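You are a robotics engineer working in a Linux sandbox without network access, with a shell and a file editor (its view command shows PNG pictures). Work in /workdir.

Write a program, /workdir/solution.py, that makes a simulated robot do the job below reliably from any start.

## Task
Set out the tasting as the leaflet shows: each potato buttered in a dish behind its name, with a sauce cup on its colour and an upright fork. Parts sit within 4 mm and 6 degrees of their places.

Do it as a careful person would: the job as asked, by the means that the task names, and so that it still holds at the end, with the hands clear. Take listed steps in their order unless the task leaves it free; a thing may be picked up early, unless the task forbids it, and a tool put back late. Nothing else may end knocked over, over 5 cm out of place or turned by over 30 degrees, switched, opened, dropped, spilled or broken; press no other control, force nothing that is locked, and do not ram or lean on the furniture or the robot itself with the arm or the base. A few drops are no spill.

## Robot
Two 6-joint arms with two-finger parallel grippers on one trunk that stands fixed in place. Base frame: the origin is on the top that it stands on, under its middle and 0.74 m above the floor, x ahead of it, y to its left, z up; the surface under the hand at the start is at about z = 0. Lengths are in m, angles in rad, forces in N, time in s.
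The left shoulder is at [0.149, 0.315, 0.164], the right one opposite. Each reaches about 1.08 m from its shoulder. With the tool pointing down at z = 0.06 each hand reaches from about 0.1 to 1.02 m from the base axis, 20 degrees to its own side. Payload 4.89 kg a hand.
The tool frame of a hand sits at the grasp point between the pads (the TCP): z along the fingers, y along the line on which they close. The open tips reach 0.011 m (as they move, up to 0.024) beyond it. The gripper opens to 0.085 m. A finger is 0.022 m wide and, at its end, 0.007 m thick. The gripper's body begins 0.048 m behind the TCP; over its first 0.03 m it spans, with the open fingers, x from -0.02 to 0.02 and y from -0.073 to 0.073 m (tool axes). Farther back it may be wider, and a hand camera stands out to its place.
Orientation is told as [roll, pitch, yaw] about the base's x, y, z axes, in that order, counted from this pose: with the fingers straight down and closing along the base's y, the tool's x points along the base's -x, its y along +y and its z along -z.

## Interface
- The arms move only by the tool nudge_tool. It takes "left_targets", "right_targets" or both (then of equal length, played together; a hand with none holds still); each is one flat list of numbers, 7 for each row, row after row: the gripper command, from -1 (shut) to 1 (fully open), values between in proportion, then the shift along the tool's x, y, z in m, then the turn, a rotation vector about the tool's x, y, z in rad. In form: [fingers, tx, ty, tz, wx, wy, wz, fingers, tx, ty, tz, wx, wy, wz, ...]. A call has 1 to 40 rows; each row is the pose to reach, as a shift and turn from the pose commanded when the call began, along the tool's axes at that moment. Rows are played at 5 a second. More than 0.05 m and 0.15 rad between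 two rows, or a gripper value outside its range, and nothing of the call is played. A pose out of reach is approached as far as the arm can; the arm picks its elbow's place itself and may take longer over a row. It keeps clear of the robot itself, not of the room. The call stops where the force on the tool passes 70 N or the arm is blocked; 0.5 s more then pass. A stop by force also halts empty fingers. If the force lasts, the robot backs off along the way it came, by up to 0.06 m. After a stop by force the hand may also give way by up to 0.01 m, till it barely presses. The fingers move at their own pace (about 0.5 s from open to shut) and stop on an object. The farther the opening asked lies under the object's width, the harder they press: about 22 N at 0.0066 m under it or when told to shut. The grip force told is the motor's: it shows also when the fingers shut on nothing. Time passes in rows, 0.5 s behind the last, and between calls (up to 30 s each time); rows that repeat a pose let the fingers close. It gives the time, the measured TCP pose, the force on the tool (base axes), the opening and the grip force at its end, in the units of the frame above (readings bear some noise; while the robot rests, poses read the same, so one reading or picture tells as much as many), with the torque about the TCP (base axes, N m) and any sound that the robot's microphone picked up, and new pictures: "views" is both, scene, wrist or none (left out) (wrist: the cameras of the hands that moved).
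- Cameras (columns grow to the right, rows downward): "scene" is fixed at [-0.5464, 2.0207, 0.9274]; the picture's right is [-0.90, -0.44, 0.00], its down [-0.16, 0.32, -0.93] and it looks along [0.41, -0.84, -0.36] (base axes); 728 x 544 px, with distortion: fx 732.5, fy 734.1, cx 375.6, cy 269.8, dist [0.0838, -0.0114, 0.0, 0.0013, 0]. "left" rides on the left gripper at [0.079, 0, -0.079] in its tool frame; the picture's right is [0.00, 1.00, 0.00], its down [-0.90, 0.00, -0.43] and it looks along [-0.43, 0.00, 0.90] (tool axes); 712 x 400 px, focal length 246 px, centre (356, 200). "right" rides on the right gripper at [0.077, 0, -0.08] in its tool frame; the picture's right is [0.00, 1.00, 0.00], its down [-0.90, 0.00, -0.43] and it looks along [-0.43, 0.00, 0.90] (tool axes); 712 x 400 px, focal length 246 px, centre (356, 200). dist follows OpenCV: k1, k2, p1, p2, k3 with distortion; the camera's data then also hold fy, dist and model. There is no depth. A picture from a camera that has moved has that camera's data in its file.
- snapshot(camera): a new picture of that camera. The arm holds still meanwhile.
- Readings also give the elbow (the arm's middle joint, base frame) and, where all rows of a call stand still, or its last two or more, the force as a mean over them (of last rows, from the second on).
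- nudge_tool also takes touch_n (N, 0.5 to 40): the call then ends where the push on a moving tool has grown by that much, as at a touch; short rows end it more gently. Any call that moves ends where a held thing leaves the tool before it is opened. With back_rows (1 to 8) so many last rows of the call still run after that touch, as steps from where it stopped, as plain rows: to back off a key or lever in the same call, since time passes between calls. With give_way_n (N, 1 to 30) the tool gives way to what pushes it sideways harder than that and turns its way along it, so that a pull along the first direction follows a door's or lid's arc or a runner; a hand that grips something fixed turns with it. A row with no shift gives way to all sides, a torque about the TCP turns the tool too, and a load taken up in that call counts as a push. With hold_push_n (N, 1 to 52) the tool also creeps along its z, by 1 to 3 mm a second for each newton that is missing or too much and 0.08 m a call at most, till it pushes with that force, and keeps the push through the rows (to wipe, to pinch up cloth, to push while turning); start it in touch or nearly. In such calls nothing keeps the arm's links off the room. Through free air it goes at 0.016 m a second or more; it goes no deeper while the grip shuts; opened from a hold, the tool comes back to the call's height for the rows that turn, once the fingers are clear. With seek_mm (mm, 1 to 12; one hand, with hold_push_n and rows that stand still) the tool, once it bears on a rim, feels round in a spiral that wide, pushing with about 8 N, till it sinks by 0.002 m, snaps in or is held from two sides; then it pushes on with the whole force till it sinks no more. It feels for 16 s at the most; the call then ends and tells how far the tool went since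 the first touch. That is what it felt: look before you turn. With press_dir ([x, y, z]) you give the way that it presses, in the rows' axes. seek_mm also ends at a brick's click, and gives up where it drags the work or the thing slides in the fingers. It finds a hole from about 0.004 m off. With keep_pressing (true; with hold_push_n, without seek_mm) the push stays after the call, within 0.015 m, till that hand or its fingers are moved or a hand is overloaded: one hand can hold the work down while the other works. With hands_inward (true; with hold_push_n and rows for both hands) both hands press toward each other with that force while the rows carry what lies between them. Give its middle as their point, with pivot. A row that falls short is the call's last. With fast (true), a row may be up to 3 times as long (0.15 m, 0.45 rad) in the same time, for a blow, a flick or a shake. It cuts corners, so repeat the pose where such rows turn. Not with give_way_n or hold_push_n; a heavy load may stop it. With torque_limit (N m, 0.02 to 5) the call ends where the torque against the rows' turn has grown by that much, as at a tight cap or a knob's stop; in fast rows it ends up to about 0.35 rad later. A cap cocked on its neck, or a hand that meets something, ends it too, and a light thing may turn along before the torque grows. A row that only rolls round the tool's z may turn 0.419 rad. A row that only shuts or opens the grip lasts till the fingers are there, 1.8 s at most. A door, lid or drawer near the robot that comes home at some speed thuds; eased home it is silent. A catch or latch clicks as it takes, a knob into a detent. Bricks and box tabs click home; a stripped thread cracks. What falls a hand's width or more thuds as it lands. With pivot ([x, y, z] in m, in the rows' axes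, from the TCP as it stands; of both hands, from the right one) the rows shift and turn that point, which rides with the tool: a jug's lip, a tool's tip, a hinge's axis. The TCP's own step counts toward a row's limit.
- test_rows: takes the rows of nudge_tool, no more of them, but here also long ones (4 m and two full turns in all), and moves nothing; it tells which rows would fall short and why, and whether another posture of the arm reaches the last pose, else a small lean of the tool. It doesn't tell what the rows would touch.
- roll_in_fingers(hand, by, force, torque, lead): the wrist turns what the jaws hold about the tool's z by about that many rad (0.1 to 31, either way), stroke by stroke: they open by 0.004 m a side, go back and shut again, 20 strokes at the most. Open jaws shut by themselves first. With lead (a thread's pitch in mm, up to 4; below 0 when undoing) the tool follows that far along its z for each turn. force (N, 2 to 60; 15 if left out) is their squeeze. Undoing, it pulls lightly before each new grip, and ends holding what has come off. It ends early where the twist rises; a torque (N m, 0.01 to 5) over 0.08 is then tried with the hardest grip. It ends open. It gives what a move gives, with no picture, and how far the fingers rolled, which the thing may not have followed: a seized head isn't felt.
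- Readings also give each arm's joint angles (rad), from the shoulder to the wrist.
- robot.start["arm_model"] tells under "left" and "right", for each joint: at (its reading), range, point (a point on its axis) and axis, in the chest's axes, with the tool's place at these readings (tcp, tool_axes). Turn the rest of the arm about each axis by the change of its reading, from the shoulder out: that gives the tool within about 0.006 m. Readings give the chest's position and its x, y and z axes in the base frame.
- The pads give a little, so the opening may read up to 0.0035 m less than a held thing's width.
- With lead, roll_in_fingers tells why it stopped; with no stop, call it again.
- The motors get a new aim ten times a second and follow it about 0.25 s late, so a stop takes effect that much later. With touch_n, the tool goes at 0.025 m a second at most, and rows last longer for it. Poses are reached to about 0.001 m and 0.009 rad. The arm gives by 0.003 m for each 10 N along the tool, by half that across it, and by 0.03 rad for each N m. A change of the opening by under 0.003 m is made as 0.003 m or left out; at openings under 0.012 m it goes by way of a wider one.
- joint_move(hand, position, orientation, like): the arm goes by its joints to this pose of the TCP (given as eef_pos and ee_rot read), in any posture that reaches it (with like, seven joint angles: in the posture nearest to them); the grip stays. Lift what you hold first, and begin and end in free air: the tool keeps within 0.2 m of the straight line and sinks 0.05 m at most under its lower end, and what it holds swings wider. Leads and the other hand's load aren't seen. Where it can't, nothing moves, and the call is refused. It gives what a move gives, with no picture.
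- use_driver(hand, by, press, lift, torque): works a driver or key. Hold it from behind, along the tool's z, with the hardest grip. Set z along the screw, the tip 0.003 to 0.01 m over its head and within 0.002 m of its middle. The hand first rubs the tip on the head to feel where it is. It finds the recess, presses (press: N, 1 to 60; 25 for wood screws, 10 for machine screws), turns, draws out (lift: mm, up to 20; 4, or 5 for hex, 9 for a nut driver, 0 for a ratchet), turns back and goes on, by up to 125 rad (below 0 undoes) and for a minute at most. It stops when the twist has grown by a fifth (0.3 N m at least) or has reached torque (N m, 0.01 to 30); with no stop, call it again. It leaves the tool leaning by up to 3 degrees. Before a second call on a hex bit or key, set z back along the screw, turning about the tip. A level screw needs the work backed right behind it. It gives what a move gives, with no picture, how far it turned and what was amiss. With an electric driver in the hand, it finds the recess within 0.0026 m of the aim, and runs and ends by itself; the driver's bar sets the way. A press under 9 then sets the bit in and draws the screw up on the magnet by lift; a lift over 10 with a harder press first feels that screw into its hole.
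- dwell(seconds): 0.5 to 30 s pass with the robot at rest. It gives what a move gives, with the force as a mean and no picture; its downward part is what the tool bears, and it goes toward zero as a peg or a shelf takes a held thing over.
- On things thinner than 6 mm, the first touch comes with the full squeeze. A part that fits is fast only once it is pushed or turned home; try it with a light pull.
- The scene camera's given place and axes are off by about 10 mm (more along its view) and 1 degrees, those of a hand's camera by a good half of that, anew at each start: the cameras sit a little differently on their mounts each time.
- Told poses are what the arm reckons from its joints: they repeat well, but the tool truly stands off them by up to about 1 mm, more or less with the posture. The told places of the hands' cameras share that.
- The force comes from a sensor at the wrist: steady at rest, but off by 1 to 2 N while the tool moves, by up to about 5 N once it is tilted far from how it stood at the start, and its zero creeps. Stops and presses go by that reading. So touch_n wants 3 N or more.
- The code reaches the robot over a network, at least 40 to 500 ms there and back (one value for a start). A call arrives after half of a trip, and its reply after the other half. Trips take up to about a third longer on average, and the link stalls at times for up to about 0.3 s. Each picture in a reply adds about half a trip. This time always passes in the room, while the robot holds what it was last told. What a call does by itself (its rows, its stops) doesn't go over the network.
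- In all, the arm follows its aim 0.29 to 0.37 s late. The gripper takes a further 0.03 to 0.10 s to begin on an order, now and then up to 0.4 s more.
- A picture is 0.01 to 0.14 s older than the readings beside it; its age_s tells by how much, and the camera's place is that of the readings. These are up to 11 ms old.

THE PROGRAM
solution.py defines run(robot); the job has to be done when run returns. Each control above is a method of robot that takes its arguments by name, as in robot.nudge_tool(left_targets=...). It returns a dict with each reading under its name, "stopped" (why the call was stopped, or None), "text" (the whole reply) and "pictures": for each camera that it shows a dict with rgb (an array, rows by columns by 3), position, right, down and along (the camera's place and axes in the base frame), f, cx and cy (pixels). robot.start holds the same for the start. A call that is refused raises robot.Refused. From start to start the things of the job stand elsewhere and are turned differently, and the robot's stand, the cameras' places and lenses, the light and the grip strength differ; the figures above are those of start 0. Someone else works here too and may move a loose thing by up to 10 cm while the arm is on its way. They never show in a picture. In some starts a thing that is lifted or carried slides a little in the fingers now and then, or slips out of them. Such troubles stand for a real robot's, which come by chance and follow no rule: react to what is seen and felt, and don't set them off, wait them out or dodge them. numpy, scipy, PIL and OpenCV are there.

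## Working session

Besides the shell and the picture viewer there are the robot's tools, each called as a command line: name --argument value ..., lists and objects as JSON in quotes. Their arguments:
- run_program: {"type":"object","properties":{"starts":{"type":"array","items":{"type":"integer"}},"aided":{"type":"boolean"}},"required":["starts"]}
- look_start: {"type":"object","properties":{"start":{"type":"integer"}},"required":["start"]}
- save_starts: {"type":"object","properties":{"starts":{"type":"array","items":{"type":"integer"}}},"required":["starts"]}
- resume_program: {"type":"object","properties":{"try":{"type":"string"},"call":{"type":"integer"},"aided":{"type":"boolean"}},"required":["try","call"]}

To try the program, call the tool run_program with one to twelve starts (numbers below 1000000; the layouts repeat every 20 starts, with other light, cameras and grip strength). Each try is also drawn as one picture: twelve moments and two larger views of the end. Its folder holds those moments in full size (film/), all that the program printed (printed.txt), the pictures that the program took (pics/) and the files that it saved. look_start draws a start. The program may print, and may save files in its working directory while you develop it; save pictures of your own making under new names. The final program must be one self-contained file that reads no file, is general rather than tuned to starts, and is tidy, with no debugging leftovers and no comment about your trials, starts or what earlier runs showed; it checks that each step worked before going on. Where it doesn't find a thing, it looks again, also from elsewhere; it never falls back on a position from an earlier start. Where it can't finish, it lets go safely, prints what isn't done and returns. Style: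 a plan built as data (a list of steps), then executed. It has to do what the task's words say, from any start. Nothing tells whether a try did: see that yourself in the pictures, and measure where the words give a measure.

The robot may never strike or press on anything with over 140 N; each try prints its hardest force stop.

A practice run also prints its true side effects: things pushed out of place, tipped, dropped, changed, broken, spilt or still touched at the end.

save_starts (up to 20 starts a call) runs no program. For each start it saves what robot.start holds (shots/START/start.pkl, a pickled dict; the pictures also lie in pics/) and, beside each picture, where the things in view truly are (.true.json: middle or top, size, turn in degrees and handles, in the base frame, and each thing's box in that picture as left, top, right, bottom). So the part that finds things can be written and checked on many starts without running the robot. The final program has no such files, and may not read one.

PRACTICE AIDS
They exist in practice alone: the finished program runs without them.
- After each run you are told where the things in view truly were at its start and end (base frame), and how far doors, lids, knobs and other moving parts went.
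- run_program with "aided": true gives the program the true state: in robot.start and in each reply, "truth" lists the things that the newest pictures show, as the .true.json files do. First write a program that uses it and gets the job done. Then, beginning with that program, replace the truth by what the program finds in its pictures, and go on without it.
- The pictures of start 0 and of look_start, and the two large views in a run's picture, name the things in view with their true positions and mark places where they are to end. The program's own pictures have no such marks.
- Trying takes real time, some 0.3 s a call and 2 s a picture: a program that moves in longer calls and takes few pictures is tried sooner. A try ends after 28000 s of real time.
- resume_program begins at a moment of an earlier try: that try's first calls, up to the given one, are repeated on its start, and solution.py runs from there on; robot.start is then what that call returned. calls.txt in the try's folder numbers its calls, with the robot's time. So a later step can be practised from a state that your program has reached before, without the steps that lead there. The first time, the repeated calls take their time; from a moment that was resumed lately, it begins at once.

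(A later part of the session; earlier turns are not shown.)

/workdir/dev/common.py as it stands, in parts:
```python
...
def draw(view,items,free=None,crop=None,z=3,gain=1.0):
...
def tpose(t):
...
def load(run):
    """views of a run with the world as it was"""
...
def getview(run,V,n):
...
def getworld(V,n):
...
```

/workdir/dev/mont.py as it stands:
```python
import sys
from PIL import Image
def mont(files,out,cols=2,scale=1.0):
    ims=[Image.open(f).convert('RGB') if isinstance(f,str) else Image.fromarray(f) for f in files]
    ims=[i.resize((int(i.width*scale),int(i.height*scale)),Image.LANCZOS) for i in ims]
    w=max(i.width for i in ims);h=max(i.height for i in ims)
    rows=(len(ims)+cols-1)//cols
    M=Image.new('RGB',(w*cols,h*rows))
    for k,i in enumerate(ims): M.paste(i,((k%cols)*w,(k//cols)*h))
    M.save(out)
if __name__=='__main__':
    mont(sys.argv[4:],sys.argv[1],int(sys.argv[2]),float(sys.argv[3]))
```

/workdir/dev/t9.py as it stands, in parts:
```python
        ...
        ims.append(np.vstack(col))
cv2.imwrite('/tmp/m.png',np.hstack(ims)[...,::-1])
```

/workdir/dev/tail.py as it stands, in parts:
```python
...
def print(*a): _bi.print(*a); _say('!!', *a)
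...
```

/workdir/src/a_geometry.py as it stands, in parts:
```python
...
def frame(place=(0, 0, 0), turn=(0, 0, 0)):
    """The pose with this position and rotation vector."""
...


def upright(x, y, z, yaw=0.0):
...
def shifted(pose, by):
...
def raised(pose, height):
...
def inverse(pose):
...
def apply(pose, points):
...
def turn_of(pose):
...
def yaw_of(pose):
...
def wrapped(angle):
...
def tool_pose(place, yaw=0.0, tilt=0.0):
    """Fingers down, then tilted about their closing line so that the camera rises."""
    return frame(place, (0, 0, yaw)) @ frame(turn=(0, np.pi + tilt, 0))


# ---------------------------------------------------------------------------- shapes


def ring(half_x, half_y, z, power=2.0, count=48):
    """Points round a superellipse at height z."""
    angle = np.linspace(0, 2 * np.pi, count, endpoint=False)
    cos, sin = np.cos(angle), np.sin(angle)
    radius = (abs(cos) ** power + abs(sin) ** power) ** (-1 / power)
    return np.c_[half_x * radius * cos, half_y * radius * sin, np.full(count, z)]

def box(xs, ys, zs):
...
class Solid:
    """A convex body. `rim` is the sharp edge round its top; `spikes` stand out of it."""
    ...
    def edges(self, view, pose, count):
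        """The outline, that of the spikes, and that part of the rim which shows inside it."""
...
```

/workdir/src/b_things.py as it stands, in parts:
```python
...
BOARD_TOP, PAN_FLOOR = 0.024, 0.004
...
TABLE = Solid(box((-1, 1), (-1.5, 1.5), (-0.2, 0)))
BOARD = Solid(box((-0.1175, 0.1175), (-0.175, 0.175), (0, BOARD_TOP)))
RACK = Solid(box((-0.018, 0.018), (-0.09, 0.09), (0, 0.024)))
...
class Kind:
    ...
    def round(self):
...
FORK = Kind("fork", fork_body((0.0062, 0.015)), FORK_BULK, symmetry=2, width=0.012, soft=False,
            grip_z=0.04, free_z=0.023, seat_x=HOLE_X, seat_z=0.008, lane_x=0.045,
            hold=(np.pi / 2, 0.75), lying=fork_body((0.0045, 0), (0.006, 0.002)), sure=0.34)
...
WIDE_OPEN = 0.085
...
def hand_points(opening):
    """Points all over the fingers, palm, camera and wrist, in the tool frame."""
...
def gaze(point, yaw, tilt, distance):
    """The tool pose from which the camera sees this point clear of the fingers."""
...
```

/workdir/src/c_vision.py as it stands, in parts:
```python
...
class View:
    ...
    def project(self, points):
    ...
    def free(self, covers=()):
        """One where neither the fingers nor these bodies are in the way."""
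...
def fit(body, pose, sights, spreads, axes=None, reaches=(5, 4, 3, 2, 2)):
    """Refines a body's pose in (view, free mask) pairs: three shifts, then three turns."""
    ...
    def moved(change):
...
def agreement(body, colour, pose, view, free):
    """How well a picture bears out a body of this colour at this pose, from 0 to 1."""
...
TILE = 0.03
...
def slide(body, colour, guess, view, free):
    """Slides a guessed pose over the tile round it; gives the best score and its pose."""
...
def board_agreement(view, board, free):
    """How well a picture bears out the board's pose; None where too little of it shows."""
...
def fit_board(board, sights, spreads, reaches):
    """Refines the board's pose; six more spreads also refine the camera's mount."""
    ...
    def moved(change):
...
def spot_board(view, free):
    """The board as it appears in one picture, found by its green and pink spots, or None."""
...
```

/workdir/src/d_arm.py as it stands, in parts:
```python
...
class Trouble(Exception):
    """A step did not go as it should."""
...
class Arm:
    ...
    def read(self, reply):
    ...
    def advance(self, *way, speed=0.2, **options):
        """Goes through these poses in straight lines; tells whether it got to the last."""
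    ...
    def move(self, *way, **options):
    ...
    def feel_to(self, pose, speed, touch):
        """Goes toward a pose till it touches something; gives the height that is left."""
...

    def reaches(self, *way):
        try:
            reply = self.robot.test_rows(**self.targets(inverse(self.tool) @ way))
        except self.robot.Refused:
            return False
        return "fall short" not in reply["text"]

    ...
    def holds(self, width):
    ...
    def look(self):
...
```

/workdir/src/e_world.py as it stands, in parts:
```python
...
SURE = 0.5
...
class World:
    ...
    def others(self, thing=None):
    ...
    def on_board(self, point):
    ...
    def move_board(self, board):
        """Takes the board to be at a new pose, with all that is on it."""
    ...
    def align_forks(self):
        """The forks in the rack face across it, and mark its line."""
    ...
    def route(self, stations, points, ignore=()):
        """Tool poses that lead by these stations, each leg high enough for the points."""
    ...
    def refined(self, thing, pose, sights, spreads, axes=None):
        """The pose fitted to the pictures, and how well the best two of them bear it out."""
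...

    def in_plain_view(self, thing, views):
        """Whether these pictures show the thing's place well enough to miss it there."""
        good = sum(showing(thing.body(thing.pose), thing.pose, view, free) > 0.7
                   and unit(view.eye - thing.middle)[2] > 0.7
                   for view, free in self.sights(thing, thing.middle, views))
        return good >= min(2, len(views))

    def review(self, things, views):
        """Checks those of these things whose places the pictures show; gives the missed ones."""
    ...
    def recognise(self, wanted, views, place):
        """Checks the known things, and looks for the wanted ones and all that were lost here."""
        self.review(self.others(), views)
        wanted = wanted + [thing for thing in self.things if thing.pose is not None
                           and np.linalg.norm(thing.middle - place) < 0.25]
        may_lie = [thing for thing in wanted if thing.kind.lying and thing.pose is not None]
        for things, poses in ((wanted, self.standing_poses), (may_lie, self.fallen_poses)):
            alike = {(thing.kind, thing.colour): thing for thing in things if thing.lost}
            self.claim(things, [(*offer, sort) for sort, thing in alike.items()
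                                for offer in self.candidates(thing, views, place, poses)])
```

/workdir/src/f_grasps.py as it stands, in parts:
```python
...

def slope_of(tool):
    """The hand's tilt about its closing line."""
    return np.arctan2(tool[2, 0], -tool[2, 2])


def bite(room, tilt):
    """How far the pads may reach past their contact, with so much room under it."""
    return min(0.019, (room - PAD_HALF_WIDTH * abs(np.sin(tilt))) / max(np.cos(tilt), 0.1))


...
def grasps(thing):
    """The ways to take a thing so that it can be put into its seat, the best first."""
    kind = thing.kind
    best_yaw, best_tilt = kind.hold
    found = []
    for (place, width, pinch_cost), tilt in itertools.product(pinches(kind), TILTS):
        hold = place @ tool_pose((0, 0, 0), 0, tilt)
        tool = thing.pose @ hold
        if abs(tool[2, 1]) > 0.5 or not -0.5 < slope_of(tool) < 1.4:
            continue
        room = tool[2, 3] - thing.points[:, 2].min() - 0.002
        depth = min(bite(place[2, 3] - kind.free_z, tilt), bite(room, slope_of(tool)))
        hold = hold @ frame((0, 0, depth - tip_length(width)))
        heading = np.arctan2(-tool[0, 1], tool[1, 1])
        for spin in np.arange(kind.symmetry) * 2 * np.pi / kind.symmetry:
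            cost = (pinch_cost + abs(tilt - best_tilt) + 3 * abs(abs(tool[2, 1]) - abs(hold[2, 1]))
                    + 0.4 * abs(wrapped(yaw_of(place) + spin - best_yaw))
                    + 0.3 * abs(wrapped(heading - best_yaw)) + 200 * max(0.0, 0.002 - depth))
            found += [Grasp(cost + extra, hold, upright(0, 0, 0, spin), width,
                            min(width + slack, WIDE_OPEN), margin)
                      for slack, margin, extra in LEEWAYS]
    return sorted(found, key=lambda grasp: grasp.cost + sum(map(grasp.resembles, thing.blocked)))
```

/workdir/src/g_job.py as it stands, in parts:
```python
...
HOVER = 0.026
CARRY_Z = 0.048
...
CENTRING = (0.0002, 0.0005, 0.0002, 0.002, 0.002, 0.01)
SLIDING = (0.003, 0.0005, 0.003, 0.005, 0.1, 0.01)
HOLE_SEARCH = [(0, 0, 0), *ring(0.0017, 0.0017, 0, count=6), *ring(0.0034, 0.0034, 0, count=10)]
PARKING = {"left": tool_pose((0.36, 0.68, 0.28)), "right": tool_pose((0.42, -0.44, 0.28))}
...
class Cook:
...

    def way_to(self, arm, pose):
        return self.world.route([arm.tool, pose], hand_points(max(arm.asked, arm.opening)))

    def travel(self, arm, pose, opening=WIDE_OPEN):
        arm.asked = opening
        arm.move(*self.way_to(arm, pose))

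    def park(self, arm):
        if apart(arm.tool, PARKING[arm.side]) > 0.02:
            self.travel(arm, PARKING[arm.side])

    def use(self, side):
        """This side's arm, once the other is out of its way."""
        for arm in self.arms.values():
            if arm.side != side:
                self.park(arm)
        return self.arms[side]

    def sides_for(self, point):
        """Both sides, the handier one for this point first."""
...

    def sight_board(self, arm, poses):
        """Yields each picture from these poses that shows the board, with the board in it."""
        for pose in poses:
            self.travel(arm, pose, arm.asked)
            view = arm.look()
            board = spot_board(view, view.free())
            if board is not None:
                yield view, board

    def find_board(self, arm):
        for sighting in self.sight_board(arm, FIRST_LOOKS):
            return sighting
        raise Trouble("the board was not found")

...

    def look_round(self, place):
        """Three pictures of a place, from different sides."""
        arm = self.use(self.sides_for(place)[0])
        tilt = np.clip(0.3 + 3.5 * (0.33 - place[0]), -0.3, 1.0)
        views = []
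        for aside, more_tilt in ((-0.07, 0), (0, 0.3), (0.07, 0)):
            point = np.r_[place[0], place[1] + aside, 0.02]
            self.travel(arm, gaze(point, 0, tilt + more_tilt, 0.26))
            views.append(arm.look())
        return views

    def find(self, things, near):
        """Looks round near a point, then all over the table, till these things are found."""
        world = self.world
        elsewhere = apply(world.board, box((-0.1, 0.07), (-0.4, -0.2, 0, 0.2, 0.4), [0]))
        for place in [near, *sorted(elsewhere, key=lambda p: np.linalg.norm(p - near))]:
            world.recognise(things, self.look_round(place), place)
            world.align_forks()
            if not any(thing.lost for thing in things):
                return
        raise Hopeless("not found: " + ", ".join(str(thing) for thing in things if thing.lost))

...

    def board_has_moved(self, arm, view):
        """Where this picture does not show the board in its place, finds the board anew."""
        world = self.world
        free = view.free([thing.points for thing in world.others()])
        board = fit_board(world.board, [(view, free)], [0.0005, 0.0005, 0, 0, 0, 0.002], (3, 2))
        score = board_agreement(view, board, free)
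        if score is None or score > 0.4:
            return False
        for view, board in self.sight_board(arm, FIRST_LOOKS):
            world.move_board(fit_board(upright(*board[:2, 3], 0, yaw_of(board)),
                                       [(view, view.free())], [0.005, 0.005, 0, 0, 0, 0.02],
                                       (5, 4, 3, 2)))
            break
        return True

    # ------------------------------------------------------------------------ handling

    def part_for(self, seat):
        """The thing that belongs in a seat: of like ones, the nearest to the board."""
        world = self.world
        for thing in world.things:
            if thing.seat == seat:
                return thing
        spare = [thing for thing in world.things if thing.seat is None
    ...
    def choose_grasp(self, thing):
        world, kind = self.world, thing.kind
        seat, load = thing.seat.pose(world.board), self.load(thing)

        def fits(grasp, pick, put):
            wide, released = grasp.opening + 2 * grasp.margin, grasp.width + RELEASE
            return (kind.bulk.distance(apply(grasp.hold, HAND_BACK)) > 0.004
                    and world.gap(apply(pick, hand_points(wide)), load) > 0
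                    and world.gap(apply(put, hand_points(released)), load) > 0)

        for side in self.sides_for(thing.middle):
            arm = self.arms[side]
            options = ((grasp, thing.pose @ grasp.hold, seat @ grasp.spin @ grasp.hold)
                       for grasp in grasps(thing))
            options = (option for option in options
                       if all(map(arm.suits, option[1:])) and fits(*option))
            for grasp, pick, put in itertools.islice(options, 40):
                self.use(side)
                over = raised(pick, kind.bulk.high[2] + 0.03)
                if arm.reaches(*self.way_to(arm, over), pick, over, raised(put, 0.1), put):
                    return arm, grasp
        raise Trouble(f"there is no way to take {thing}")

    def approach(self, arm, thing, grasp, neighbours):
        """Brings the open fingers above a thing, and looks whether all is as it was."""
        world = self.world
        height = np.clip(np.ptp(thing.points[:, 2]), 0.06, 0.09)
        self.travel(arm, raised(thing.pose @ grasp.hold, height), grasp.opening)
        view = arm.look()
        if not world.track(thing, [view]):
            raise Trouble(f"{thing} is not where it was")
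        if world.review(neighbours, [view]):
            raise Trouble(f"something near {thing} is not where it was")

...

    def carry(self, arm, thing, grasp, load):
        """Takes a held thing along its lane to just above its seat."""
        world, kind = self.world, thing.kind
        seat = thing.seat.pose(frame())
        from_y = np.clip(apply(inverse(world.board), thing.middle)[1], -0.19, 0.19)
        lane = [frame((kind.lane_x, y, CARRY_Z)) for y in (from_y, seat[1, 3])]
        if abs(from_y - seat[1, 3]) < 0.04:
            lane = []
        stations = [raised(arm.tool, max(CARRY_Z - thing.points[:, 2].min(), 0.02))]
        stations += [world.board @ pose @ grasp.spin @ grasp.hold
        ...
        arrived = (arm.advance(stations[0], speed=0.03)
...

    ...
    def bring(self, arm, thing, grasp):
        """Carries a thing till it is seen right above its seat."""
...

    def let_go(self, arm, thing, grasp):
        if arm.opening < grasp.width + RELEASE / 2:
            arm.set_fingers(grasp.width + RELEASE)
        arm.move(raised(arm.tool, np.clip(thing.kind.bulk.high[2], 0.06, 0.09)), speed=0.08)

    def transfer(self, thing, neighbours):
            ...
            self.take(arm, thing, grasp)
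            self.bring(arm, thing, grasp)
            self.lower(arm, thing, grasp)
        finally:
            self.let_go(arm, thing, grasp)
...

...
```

```bash
cd /workdir && cp -r src /tmp/src_v2 && python - <<'E'
def sub(f,a,b):
    s=open(f).read(); assert s.count(a)==1,(f,a,s.count(a)); open(f,'w').write(s.replace(a,b))
def cut(f,a,b,new):
    s=open(f).read(); assert s.count(a)==1,(f,a); i=s.index(a); j=s.index(b,i); open(f,'w').write(s[:i]+new+s[j:])
# geometry
sub('src/a_geometry.py','''@ frame(turn=(0, np.pi + tilt, 0))

''','''@ frame(turn=(0, np.pi + tilt, 0))


def heading_of(tool):
    return np.arctan2(-tool[0, 1], tool[1, 1])


def slope_of(tool):
    """The hand's tilt about its closing line."""
    return np.arctan2(tool[2, 0], -tool[2, 2])

''')
cut('src/f_grasps.py','def slope_of(tool):','def bite(','')
sub('src/f_grasps.py','''        heading = np.arctan2(-tool[0, 1], tool[1, 1])
''','''        heading = heading_of(tool)
''')
# arm
sub('src/d_arm.py','''    def reaches(self, *way):''','''    def unwound(self, stations):
        """These poses, with one more in each wide turn to lead the wrist the right way round."""
        facing = -0.6 * np.sign(self.base[1])
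        poses = stations[:1]
        for a, b in zip(stations, stations[1:]):
            turn = wrapped(heading_of(b) - facing) - wrapped(heading_of(a) - facing)
            if abs(turn) > 2.5:
                poses.append(upright(*(a + b)[:3, 3] / 2, turn / 2) @ frame(turn=turn_of(a)))
            poses.append(b)
        return poses

    def reaches(self, *way):''')
# world
sub('src/e_world.py','''    def in_plain_view(self, thing, views):''','''    def follow_board(self, views):
        """Where these pictures show the board's outline elsewhere, takes it to be there."""
        def sights():
            return [(view, view.free([thing.points for thing in self.others()])) for view in views]

        def settle(guess, spread):
            pose = fit(BOARD, guess, before, [spread, spread, 0, 0, 0, 5 * spread])
            return np.mean([agreement(BOARD, "brown", pose, *sight) for sight in before]), pose

        before = sights()
        score, board = settle(self.board, 0.003)
        if score < SURE:
            steps = np.arange(-0.09, 0.1, TILE)
            guesses = [slide(BOARD, "brown", self.board @ upright(x, y, 0, yaw), *before[0])
                       for x, y, yaw in box(steps, steps, np.arange(-0.3, 0.3, 0.015))]
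            guesses.sort(key=itemgetter(0), reverse=True)
            score, board = max((settle(pose, 0.003) for _, pose in guesses[:8]), key=itemgetter(0))
        shift = abs(apply(board, BOARD.points) - apply(self.board, BOARD.points)).max()
        if score > SURE and shift > 0.0025:
            self.move_board(board)
            self.move_board(fit_board(board, sights(), [0.001, 0.001, 0, 0, 0, 0.005], (3, 2)))

    def in_plain_view(self, thing, views):''')
sub('src/e_world.py','''        self.review(self.others(), views)
''','''        if self.on_board(place):
            self.follow_board(views)
        self.review(self.others(), views)
''')
E
cd dev; cat > t11.py <<'E'
exec(open('common.py').read())
import re
for run in sorted(os.listdir('../runs')):
    if run[:3] not in('018','020'): continue
    V=load(run); s=open(f'../runs/{run}/out.txt').read().split('== checking')[1].split('==')[0]
    n=[int(x) for x in re.findall(r'view (\d+)',s)]
    for ns in (n[:3],n[3:6]):
        if len(ns)<3: continue
        vs=[getview(run,V,k) for k in ns]; w=getworld(V,ns[0]); B=w.board
        S=[(v,v.free([t.points for t in w.others()])) for v in vs]
        P=fit(BOARD,B,S,[.003,.003,0,0,0,.015]); D=inverse(B)@P
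        sc=[agreement(BOARD,'brown',P,*s) for s in S]
        t=time.time(); w.follow_board(vs); T=[tpose(x) for x in V[ns[0]]['truth'] if 'board' in x['name']][0]
        print(run,np.array(sc),D[:2,3]*1000,f'{np.degrees(yaw_of(D)):.2f}','moved' if w.board is not B else '',(w.board-T)[:2,3]*1000,f'{np.degrees(yaw_of(w.board)-yaw_of(T)):.1f} {time.time()-t:.1f}s')
E
python t11.py
```

```text
018_start10 [0.52 0.69 0.55] [ 2.93 -1.01] 0.53 moved [ 3.03 -0.8 ] -0.0 0.0s
018_start10 [0.42 0.83 0.57] [ 1.04 -1.37] 0.38  [0.12 0.24] -0.6 0.0s
018_start31 [0.6  0.58 0.68] [ 0.95 -1.04] -0.35  [ 1.38 -0.61] 0.6 0.0s
018_start31 [0.67 0.63 0.54] [-2.44  1.9 ] -0.59 moved [-1.17  1.13] 0.0 0.0s
018_start6 [0.6  0.7  0.62] [ 1.88 -1.66] 0.11  [ 0.23 -0.06] 0.4 0.0s
018_start6 [0.46 0.78 0.55] [-0.4 -1.7] 0.04  [ 0.23 -0.06] 0.4 0.0s
018_start7 [0.69 0.53 0.64] [1.01 1.86] 0.30  [0.3  0.01] 0.2 0.0s
018_start7 [0.69 0.49 0.49] [-2.21  1.02] 0.12 moved [-1.89  1.06] 0.3 0.0s
020_start11 [0.58 0.61 0.64] [ 1.42 -1.58] -0.02  [ 0.14 -0.31] 0.1 0.0s
020_start11 [0.6  0.63 0.54] [-1.09  1.78] -0.25  [ 0.14 -0.31] 0.1 0.0s
020_start13 [0.63 0.63 0.63] [ 1.36 -1.67] -0.05  [-0.99 -1.02] -0.4 0.0s
020_start13 [0.44 0.58 0.5 ] [-1.24 -2.01] 0.27 moved [-2.31 -2.98] -0.1 0.0s
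020_start14 [0.26 0.25 0.3 ] [ 4.51 -2.75] -0.84 moved [ 3.94 39.32] 0.6 1.8s
020_start14 [0.17 0.36 0.1 ] [ 3.5  -2.27] 0.44  [ -7.82 -12.5 ] 0.2 1.7s
020_start15 [0.34 0.33 0.31] [1.51 5.52] 0.25 moved [24.76 -1.58] -0.2 1.7s
020_start15 [0.23 0.29 0.2 ] [ 2.75 -1.18] 1.41  [ -5.22 -10.93] -2.1 1.7s
020_start16 [0.61 0.5  0.6 ] [1.9  1.79] -0.06  [-0.03 -0.26] 0.1 0.0s
020_start16 [0.38 0.69 0.53] [-0.12 -1.62] 0.04  [-0.03 -0.26] 0.1 0.0s
020_start8 [0.57 0.67 0.58] [ 1.76 -1.76] -0.04  [ 1.14 -0.26] 0.1 0.0s
020_start8 [0.56 0.61 0.65] [-0.94 -1.5 ] -0.22  [ 1.14 -0.26] 0.1 0.0s
```

```bash
cd /workdir/dev; cat > t12.py <<'E'
exec(open('common.py').read())
import re
ims=[]
for run,j in (('020_start8',1),('020_start14',1)):
    V=load(run); s=open(f'../runs/{run}/out.txt').read().split('== checking')[1].split('==')[0]
    n=[int(x) for x in re.findall(r'view (\d+)',s)][j]
    v=getview(run,V,n); T=[tpose(x) for x in V[n]['truth'] if 'board' in x['name']][0]
    ims.append(draw(v,[(apply(T,BOARD.edges(v,T,120)[0]),(0,255,0))],None,None,2,1.2)[:700,150:1300])
cv2.imwrite('/tmp/m.png',np.vstack(ims)[...,::-1])
E
python t12.py
```

```text
(no output)
```

View /tmp/m.png

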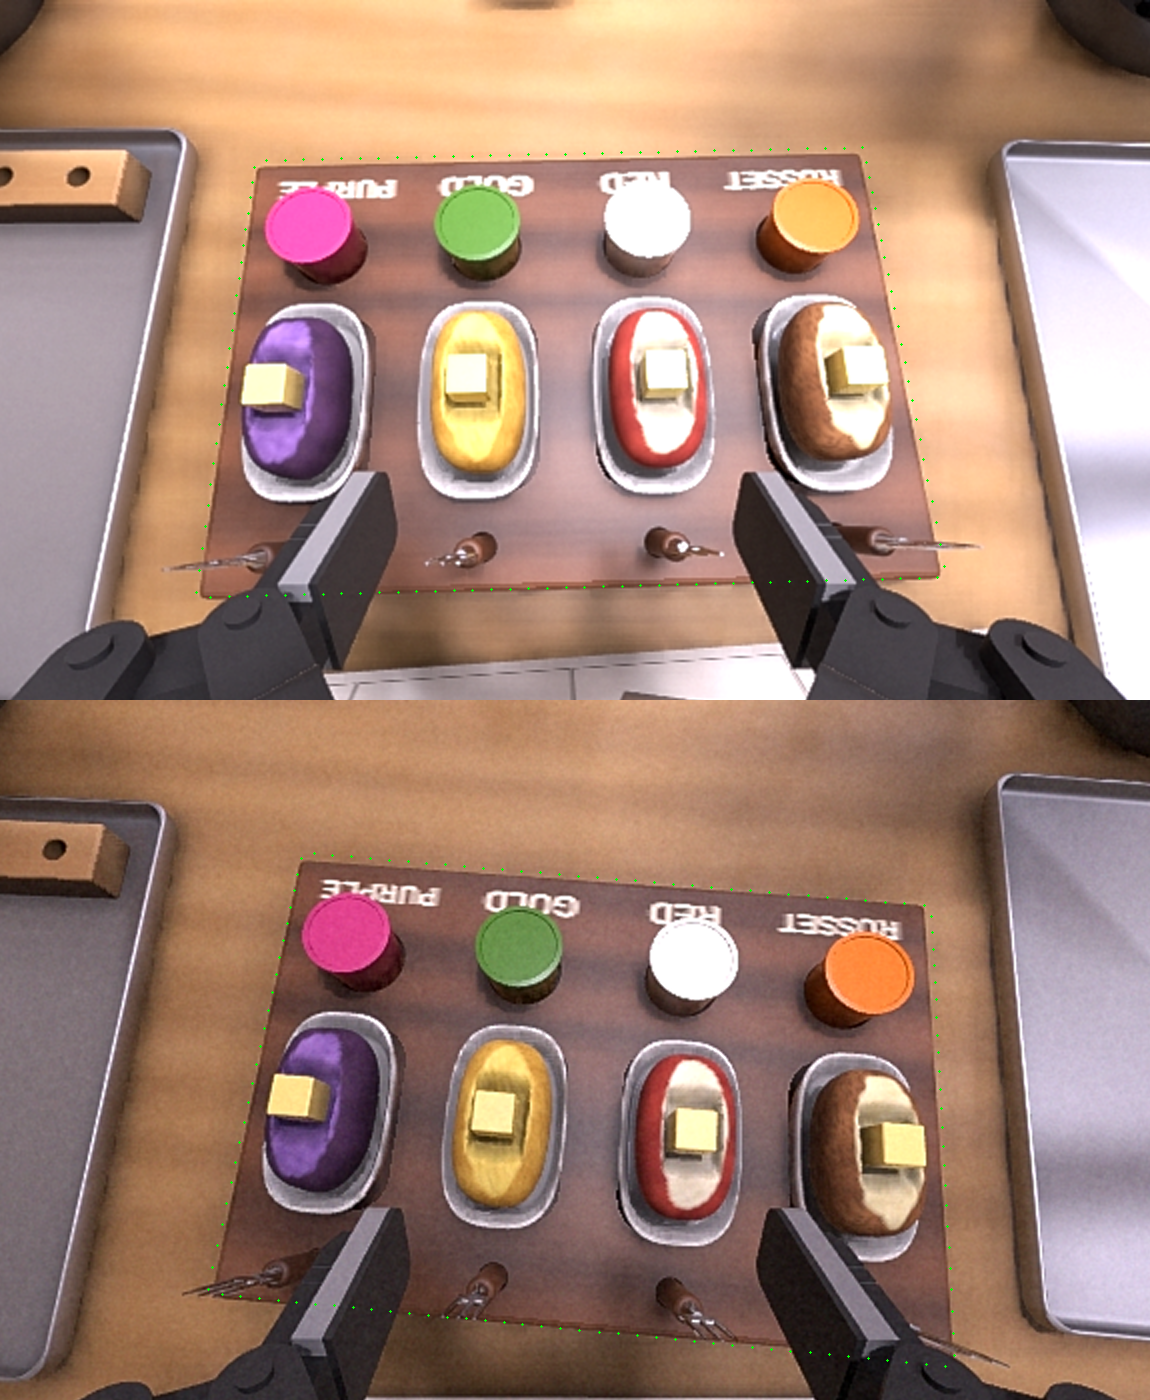

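```bash
cd /workdir/dev; cat > t13.py <<'E'
exec(open('common.py').read())
import re
D=[]
for run in sorted(os.listdir('../runs')):
    if run[:3] not in('018','020') or run[-2:] in ('14','15','12','17'): continue
    V=load(run); s=open(f'../runs/{run}/out.txt').read().split('== checking')[1].split('==')[0]
    n=[int(x) for x in re.findall(r'view (\d+)',s)]
    for ns in (n[:3],n[3:6]):
        vs=[getview(run,V,k) for k in ns]; w=getworld(V,ns[0])
        D.append((w.board,[(v,v.free([t.points for t in w.others()])) for v in vs]))
for hx,hy in ((.1145,.172),(.115,.1725),(.1155,.173),(.116,.1735)):
    S=Solid(box((-hx,hx),(-hy,hy),(0,BOARD_TOP))); R=[]
    for B,sights in D:
        P=fit(S,B,sights,[.003,.003,0,0,0,.015]); d=inverse(B)@P
        R.append([np.mean([agreement(S,'brown',P,*s) for s in sights]),*d[:2,3]*1000,np.degrees(yaw_of(d))])
    R=np.array(R); print(hx,hy,R.mean(0),R.std(0),R.min(0),R.max(0))
E
python t13.py
```

```text
0.1145 0.172 [ 0.64 -0.5  -0.26  0.08] [0.05 1.2  0.96 0.22] [ 0.55 -2.04 -1.22 -0.33] [0.73 2.25 1.94 0.54]
0.115 0.1725 [ 0.66 -0.52 -0.16  0.11] [0.05 0.89 0.56 0.22] [ 0.57 -1.59 -1.44 -0.33] [0.73 1.93 1.34 0.53]
0.1155 0.173 [ 0.71 -0.41  0.03  0.08] [0.05 0.8  0.37 0.21] [ 0.61 -1.77 -0.81 -0.35] [0.79 1.42 0.96 0.48]
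0.116 0.1735 [ 0.72 -0.04  0.15  0.02] [0.06 0.78 0.38 0.23] [ 0.62 -1.41 -0.52 -0.43] [0.81 1.39 1.02 0.5 ]
```

```bash
cd /workdir && cat > dev/ed.py <<'E'
def sub(f,a,b):
    f='/workdir/'+f; s=open(f).read(); assert s.count(a)==1,(f,a,s.count(a)); open(f,'w').write(s.replace(a,b))
def cut(f,a,b,new):
    f='/workdir/'+f; s=open(f).read(); assert s.count(a)==1,(f,a,s.count(a)); i=s.index(a); j=s.index(b,i); open(f,'w').write(s[:i]+new+s[j:])
E
python - <<'E'
exec(open('/workdir/dev/ed.py').read())
sub('src/b_things.py','BOARD = Solid(box((-0.1175, 0.1175), (-0.175, 0.175), (0, BOARD_TOP)))','BOARD = Solid(box((-0.116, 0.116), (-0.1735, 0.1735), (0, BOARD_TOP)))')
cut('src/e_world.py','    def follow_board(self, views):','    def in_plain_view(','''    def bare(self, view):
        """The part of a picture in which neither the fingers nor any known thing shows."""
        return view.free([thing.points for thing in self.others()])

    def follow_board(self, views):
        """Where these pictures show the board's outline elsewhere, takes it to be there."""
        sights = [(view, self.bare(view)) for view in views]

        def score(board):
            return np.mean([agreement(BOARD, "brown", board, *sight) for sight in sights])

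        if score(self.board) > SURE:
            return
        steps = np.arange(-0.09, 0.1, TILE)
        guesses = [slide(BOARD, "brown", self.board @ upright(x, y, 0, yaw), *sight)
                   for x, y, yaw in box(steps, steps, np.arange(-0.3, 0.3, 0.02))
                   for sight in sights]
        guesses.sort(key=itemgetter(0), reverse=True)
        board = max((fit(BOARD, guess, sights, [0.003, 0.003, 0, 0, 0, 0.015])
                     for _, guess in guesses[:24]), key=score)
        if score(board) > max(SURE, score(self.board) + 0.2):
            self.move_board(board)
            self.move_board(fit_board(board, [(view, self.bare(view)) for view in views],
                                      [0.001, 0.001, 0, 0, 0, 0.005], (3, 2)))

''')
cut('src/g_job.py','    def way_to(self, arm, pose):','    def park(','''    def way_to(self, arm, pose):
        """A way over all that stands about and round the robot itself; None if there is none."""
        hand = hand_points(max(arm.asked, arm.opening))
        hub = np.array([0.4, 0.25 * arm.base[1], 0])
        detour = [shifted(end, hub - end[:3, 3] * (1, 1, 0)) for end in (arm.tool, pose)]
        for via in ([], detour[:1], detour):
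            way = self.world.route(arm.unwound([arm.tool, *via, pose]), hand)
            if arm.reaches(*way):
                return way
        return None

    def travel(self, arm, pose, opening=WIDE_OPEN):
        arm.asked = opening
        way = self.way_to(arm, pose)
        if way is None:
            raise Trouble(f"the {arm.side} arm finds no way")
        arm.move(*way)

''')
cut('src/g_job.py','    def sight_board(self, arm, poses):','    def find_board(','''    def views_from(self, arm, poses):
        """Yields a picture from each of these poses that the arm can get to."""
        for pose in poses:
            way = self.way_to(arm, pose)
            if way:
                arm.move(*way)
                yield arm.look()

    def sight_board(self, arm, poses):
        """Yields each picture from these poses that shows the board, with the board in it."""
        for view in self.views_from(arm, poses):
            board = spot_board(view, view.free())
            if board is not None:
                yield view, board

''')
cut('src/g_job.py','    def look_round(self, place):','    def find(self','''    def look_round(self, arm, place):
        """Pictures of a place from three sides."""
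        tilt = np.clip(0.3 + 3.5 * (0.33 - place[0]), -0.3, 1.0)
        return list(self.views_from(arm, [
            gaze((place[0], place[1] + aside, 0.02), 0, tilt + more_tilt, 0.26)
            for aside, more_tilt in ((-0.07, 0), (0, 0.3), (0.07, 0))]))

    def survey(self, wanted, place):
        """Notes what there is round a place."""
        arm = self.use(self.sides_for(place)[0])
        arm.asked = WIDE_OPEN
        views = self.look_round(arm, place)
        if views:
            self.world.recognise(wanted, views, place)
            self.world.align_forks()

''')
sub('src/g_job.py','''            world.recognise(things, self.look_round(place), place)
            world.align_forks()
''','''            self.survey(things, place)
''')
cut('src/g_job.py','    def board_has_moved(self, arm, view):','    # ------------------------------------------------------------------------ handling','')
sub('src/e_world.py','''    def follow_board(self, views):''','''    def board_seems_moved(self, view):
        """Whether this picture shows the board's holes and spots off their places."""
        free = self.bare(view)
        board = fit_board(self.board, [(view, free)], [0.0005, 0.0005, 0, 0, 0, 0.002], (3, 2))
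        score = board_agreement(view, board, free)
        return score is not None and score < 0.4

    def follow_board(self, views):''')
sub('src/g_job.py','''                over = raised(pick, kind.bulk.high[2] + 0.03)
                if arm.reaches(*self.way_to(arm, over), pick, over, raised(put, 0.1), put):
                    return arm, grasp
''','''                way = self.way_to(arm, raised(pick, headroom(kind)))
                if way and arm.reaches(*way, pick, *self.way_with(arm, thing, grasp), put,
                                       raised(put, headroom(kind))):
                    return arm, grasp
''')
sub('src/g_job.py','''        height = np.clip(np.ptp(thing.points[:, 2]), 0.06, 0.09)
        self.travel(arm, raised(thing.pose @ grasp.hold, height), grasp.opening)
''','''        self.travel(arm, raised(thing.pose @ grasp.hold, headroom(thing.kind)), grasp.opening)
''')
sub('src/g_job.py','np.clip(thing.kind.bulk.high[2], 0.06, 0.09)','headroom(thing.kind)')
sub('src/f_grasps.py','''def bite(''','''def headroom(kind):
    """From how far above its grasp the hand comes down to such a thing."""
    return np.clip(kind.bulk.high[2], 0.06, 0.09)


def bite(''')
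cut('src/g_job.py','    def carry(self, arm, thing, grasp, load):','    def let_go(','''    def way_with(self, arm, thing, grasp):
        """The hand's way up with a thing and along its lane to just above its seat."""
        world, kind = self.world, thing.kind
        seat = thing.seat.pose(frame())
        from_y = np.clip(apply(inverse(world.board), thing.middle)[1], -0.19, 0.19)
        lane = [frame((kind.lane_x, y, CARRY_Z)) for y in (from_y, seat[1, 3])]
        if abs(from_y - seat[1, 3]) < 0.04:
            lane = []
        stations = [raised(thing.pose @ grasp.hold, max(CARRY_Z - thing.points[:, 2].min(), 0.02))]
        stations += [world.board @ pose @ grasp.spin @ grasp.hold
                     for pose in (*lane, raised(seat, HOVER))]
        points = np.vstack([hand_points(grasp.width), apply(inverse(grasp.hold), kind.bulk.points)])
        return stations[:1] + world.route(arm.unwound(stations), points, self.load(thing))

    def carry(self, arm, thing, grasp):
        """Takes a held thing to just above its seat; tells whether it got there."""
        lift, *way = self.way_with(arm, thing, grasp)
        arrived = arm.advance(lift, speed=0.03) and arm.advance(*way, speed=0.12)
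        self.follow_hand(arm, thing, grasp)
        return arrived

    def follow_hand(self, arm, thing, grasp):
        """Notes where the hand has taken a thing, and makes sure that it still holds it."""
        motion = arm.tool @ inverse(thing.pose @ grasp.hold)
        for carried in self.load(thing):
            carried.pose = motion @ carried.pose
        if not arm.holds(grasp.width):
            raise Trouble(f"{thing} slipped out of the fingers")

    def check_hold(self, thing, grasp, view):
        """Notes how a thing sits in the fingers: only centred by them, unless seen to have slid."""
        def fitted(guess, spreads):
            return self.world.refined(thing, guess, [(view, view.free())], spreads, view.tool)

        def extent(pose):
            pixels = view.project(apply(pose, thing.kind.bulk.points))
            return np.r_[pixels.min(0), pixels.max(0)]

        score, pose = fitted(thing.pose, CENTRING)
        slid_score, slid = max(
            (fitted(raised(shifted(thing.pose, view.tool[:3, 0] * along), up), SLIDING)
             for along in (0, -0.004, 0.004) for up in (0, -0.004, -0.008)), key=itemgetter(0))
        if (slid_score > score + 0.15 and abs(extent(slid) - extent(pose)).max() > 3.5
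                and slid[2, 3] < pose[2, 3] + 0.003):
            score, pose = slid_score, slid
        if score > SURE + 0.1:
            thing.pose, grasp.hold = pose, inverse(pose) @ view.tool

    def lower(self, arm, thing, grasp):
        """Lets a held thing down; a fork feels about for its hole. Tells whether it went in."""
        put = raised(thing.seat.pose(self.world.board) @ grasp.spin @ grasp.hold, 0.0004)
        if thing.kind is not FORK:
            arm.move(raised(put, 0.014), speed=0.04)
            arm.feel_to(put, 0.005, 3)
            return True
        for offset in apply(upright(0, 0, 0, heading_of(put)), HOLE_SEARCH):
            arm.move(raised(arm.tool, 0.005), raised(shifted(put, offset), HOVER), speed=0.04)
            if arm.feel_to(shifted(put, offset), 0.005, 8) < 0.012 or not arm.holds(grasp.width):
                return True
        return False

    def deliver(self, arm, thing, grasp):
        """Brings a held thing into its seat, looking for the board again if it has moved."""
        for _ in range(3):
            if self.carry(arm, thing, grasp):
                view = arm.look()
                self.check_hold(thing, grasp, view)
                if not self.world.board_seems_moved(view) and self.lower(arm, thing, grasp):
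                    return
                self.world.follow_board(self.look_round(arm, self.world.board[:3, 3]))
                self.follow_hand(arm, thing, grasp)
        self.carry(arm, thing, grasp)
        arm.feel_to(raised(arm.tool, -thing.points[:, 2].min()), 0.005, 3)
        raise Trouble(f"{thing} did not go into its place and was put down")

''')
sub('src/g_job.py','''            self.bring(arm, thing, grasp)
            self.lower(arm, thing, grasp)
''','''            self.deliver(arm, thing, grasp)
''')
sub('src/g_job.py','''        world = self.world
        for x in (-0.02, 0.08):
            place = apply(world.board, (x, 0, 0))
            world.recognise([], self.look_round(place), place)
''','''        for x in (0.08, -0.02):
            self.survey([], apply(self.world.board, (x, 0, 0)))
''')
sub('src/g_job.py','''HOLE_SEARCH = [(0, 0, 0), *ring(0.0017, 0.0017, 0, count=6), *ring(0.0034, 0.0034, 0, count=10)]''','''HOLE_SEARCH = [(0, 0, 0), *ring(0.0025, 0.002, 0, count=6), *box((-0.005, 0.005), [0], [0])]''')
E
cd dev; python t11.py | cut -c1-14,34-; sed -n 1,400p ../src/g_job.py | sed -n 95,140p
```

```text
018_start10 [06 1.02] 0.50  [0.12 0.24] -0.6 0.0s
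018_start10 [059  0.53] 0.36  [0.12 0.24] -0.6 0.0s
018_start31 [055  0.56] -0.32  [ 1.38 -0.61] 0.6 0.0s
018_start31 [041  0.61] -0.43  [ 1.38 -0.61] 0.6 0.0s
018_start6 [0. 0.45] 0.11  [ 0.23 -0.06] 0.4 0.0s
018_start6 [0. 0.02] 0.08  [ 0.23 -0.06] 0.4 0.0s
018_start7 [0.6  0.04] 0.31  [0.3  0.01] 0.2 0.0s
018_start7 [0.5 -0.52] 0.04  [0.3  0.01] 0.2 0.0s
020_start11 [007 -0.02] -0.01  [ 0.14 -0.31] 0.1 0.0s
020_start11 [0  0.23] -0.29  [ 0.14 -0.31] 0.1 0.0s
020_start13 [01   0.03] -0.04  [-0.99 -1.02] -0.4 0.0s
020_start13 [045 -0.22] -0.00  [-0.99 -1.02] -0.4 0.0s
020_start14 [074 -1.21] 0.41 moved [-0.21 -1.06] 0.7 4.0s
020_start14 [066 -2.14] 0.06 moved [-0.6  -1.81] 0.7 3.9s
020_start15 [06 3.48] 2.08 moved [-0.72 -0.06] -0.1 4.0s
020_start15 [086 -0.68] 1.26 moved [-1.1  -0.05] -0.0 3.8s
020_start16 [035 -0.02] -0.03  [-0.03 -0.26] 0.1 0.0s
020_start16 [039 -0.03] 0.05  [-0.03 -0.26] 0.1 0.0s
020_start8 [0.  -0.14] -0.01  [ 1.14 -0.26] 0.1 0.0s
020_start8 [0.7 -0.19] 0.07  [ 1.14 -0.26] 0.1 0.0s
            arm.correct(world.board @ inverse(board))
        else:
            world.move_board(board)

    def look_round(self, arm, place):
        """Pictures of a place from three sides."""
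        tilt = np.clip(0.3 + 3.5 * (0.33 - place[0]), -0.3, 1.0)
        return list(self.views_from(arm, [
            gaze((place[0], place[1] + aside, 0.02), 0, tilt + more_tilt, 0.26)
            for aside, more_tilt in ((-0.07, 0), (0, 0.3), (0.07, 0))]))

    def survey(self, wanted, place):
        """Notes what there is round a place."""
        arm = self.use(self.sides_for(place)[0])
        arm.asked = WIDE_OPEN
        views = self.look_round(arm, place)
        if views:
            self.world.recognise(wanted, views, place)
            self.world.align_forks()

    def find(self, things, near):
        """Looks round near a point, then all over the table, till these things are found."""
        world = self.world
        elsewhere = apply(world.board, box((-0.1, 0.07), (-0.4, -0.2, 0, 0.2, 0.4), [0]))
        for place in [near, *sorted(elsewhere, key=lambda p: np.linalg.norm(p - near))]:
            self.survey(things, place)
            if not any(thing.lost for thing in things):
                return
        raise Hopeless("not found: " + ", ".join(str(thing) for thing in things if thing.lost))

    def survey_pan(self, beside, kinds):
        world = self.world
        self.find([thing for thing in world.things if thing.kind in kinds],
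                  np.r_[world.board[:2, 3] + (-0.02, beside), 0])

    # ------------------------------------------------------------------------ handling

    def part_for(self, seat):
        """The thing that belongs in a seat: of like ones, the nearest to the board."""
        world = self.world
        for thing in world.things:
            if thing.seat == seat:
                return thing
        spare = [thing for thing in world.things if thing.seat is None
                 and (thing.kind, thing.colour) == (seat.kind, seat.colour)]
        thing = min(spare, key=lambda t: np.inf if t.lost else apart(t.pose, world.board))
```

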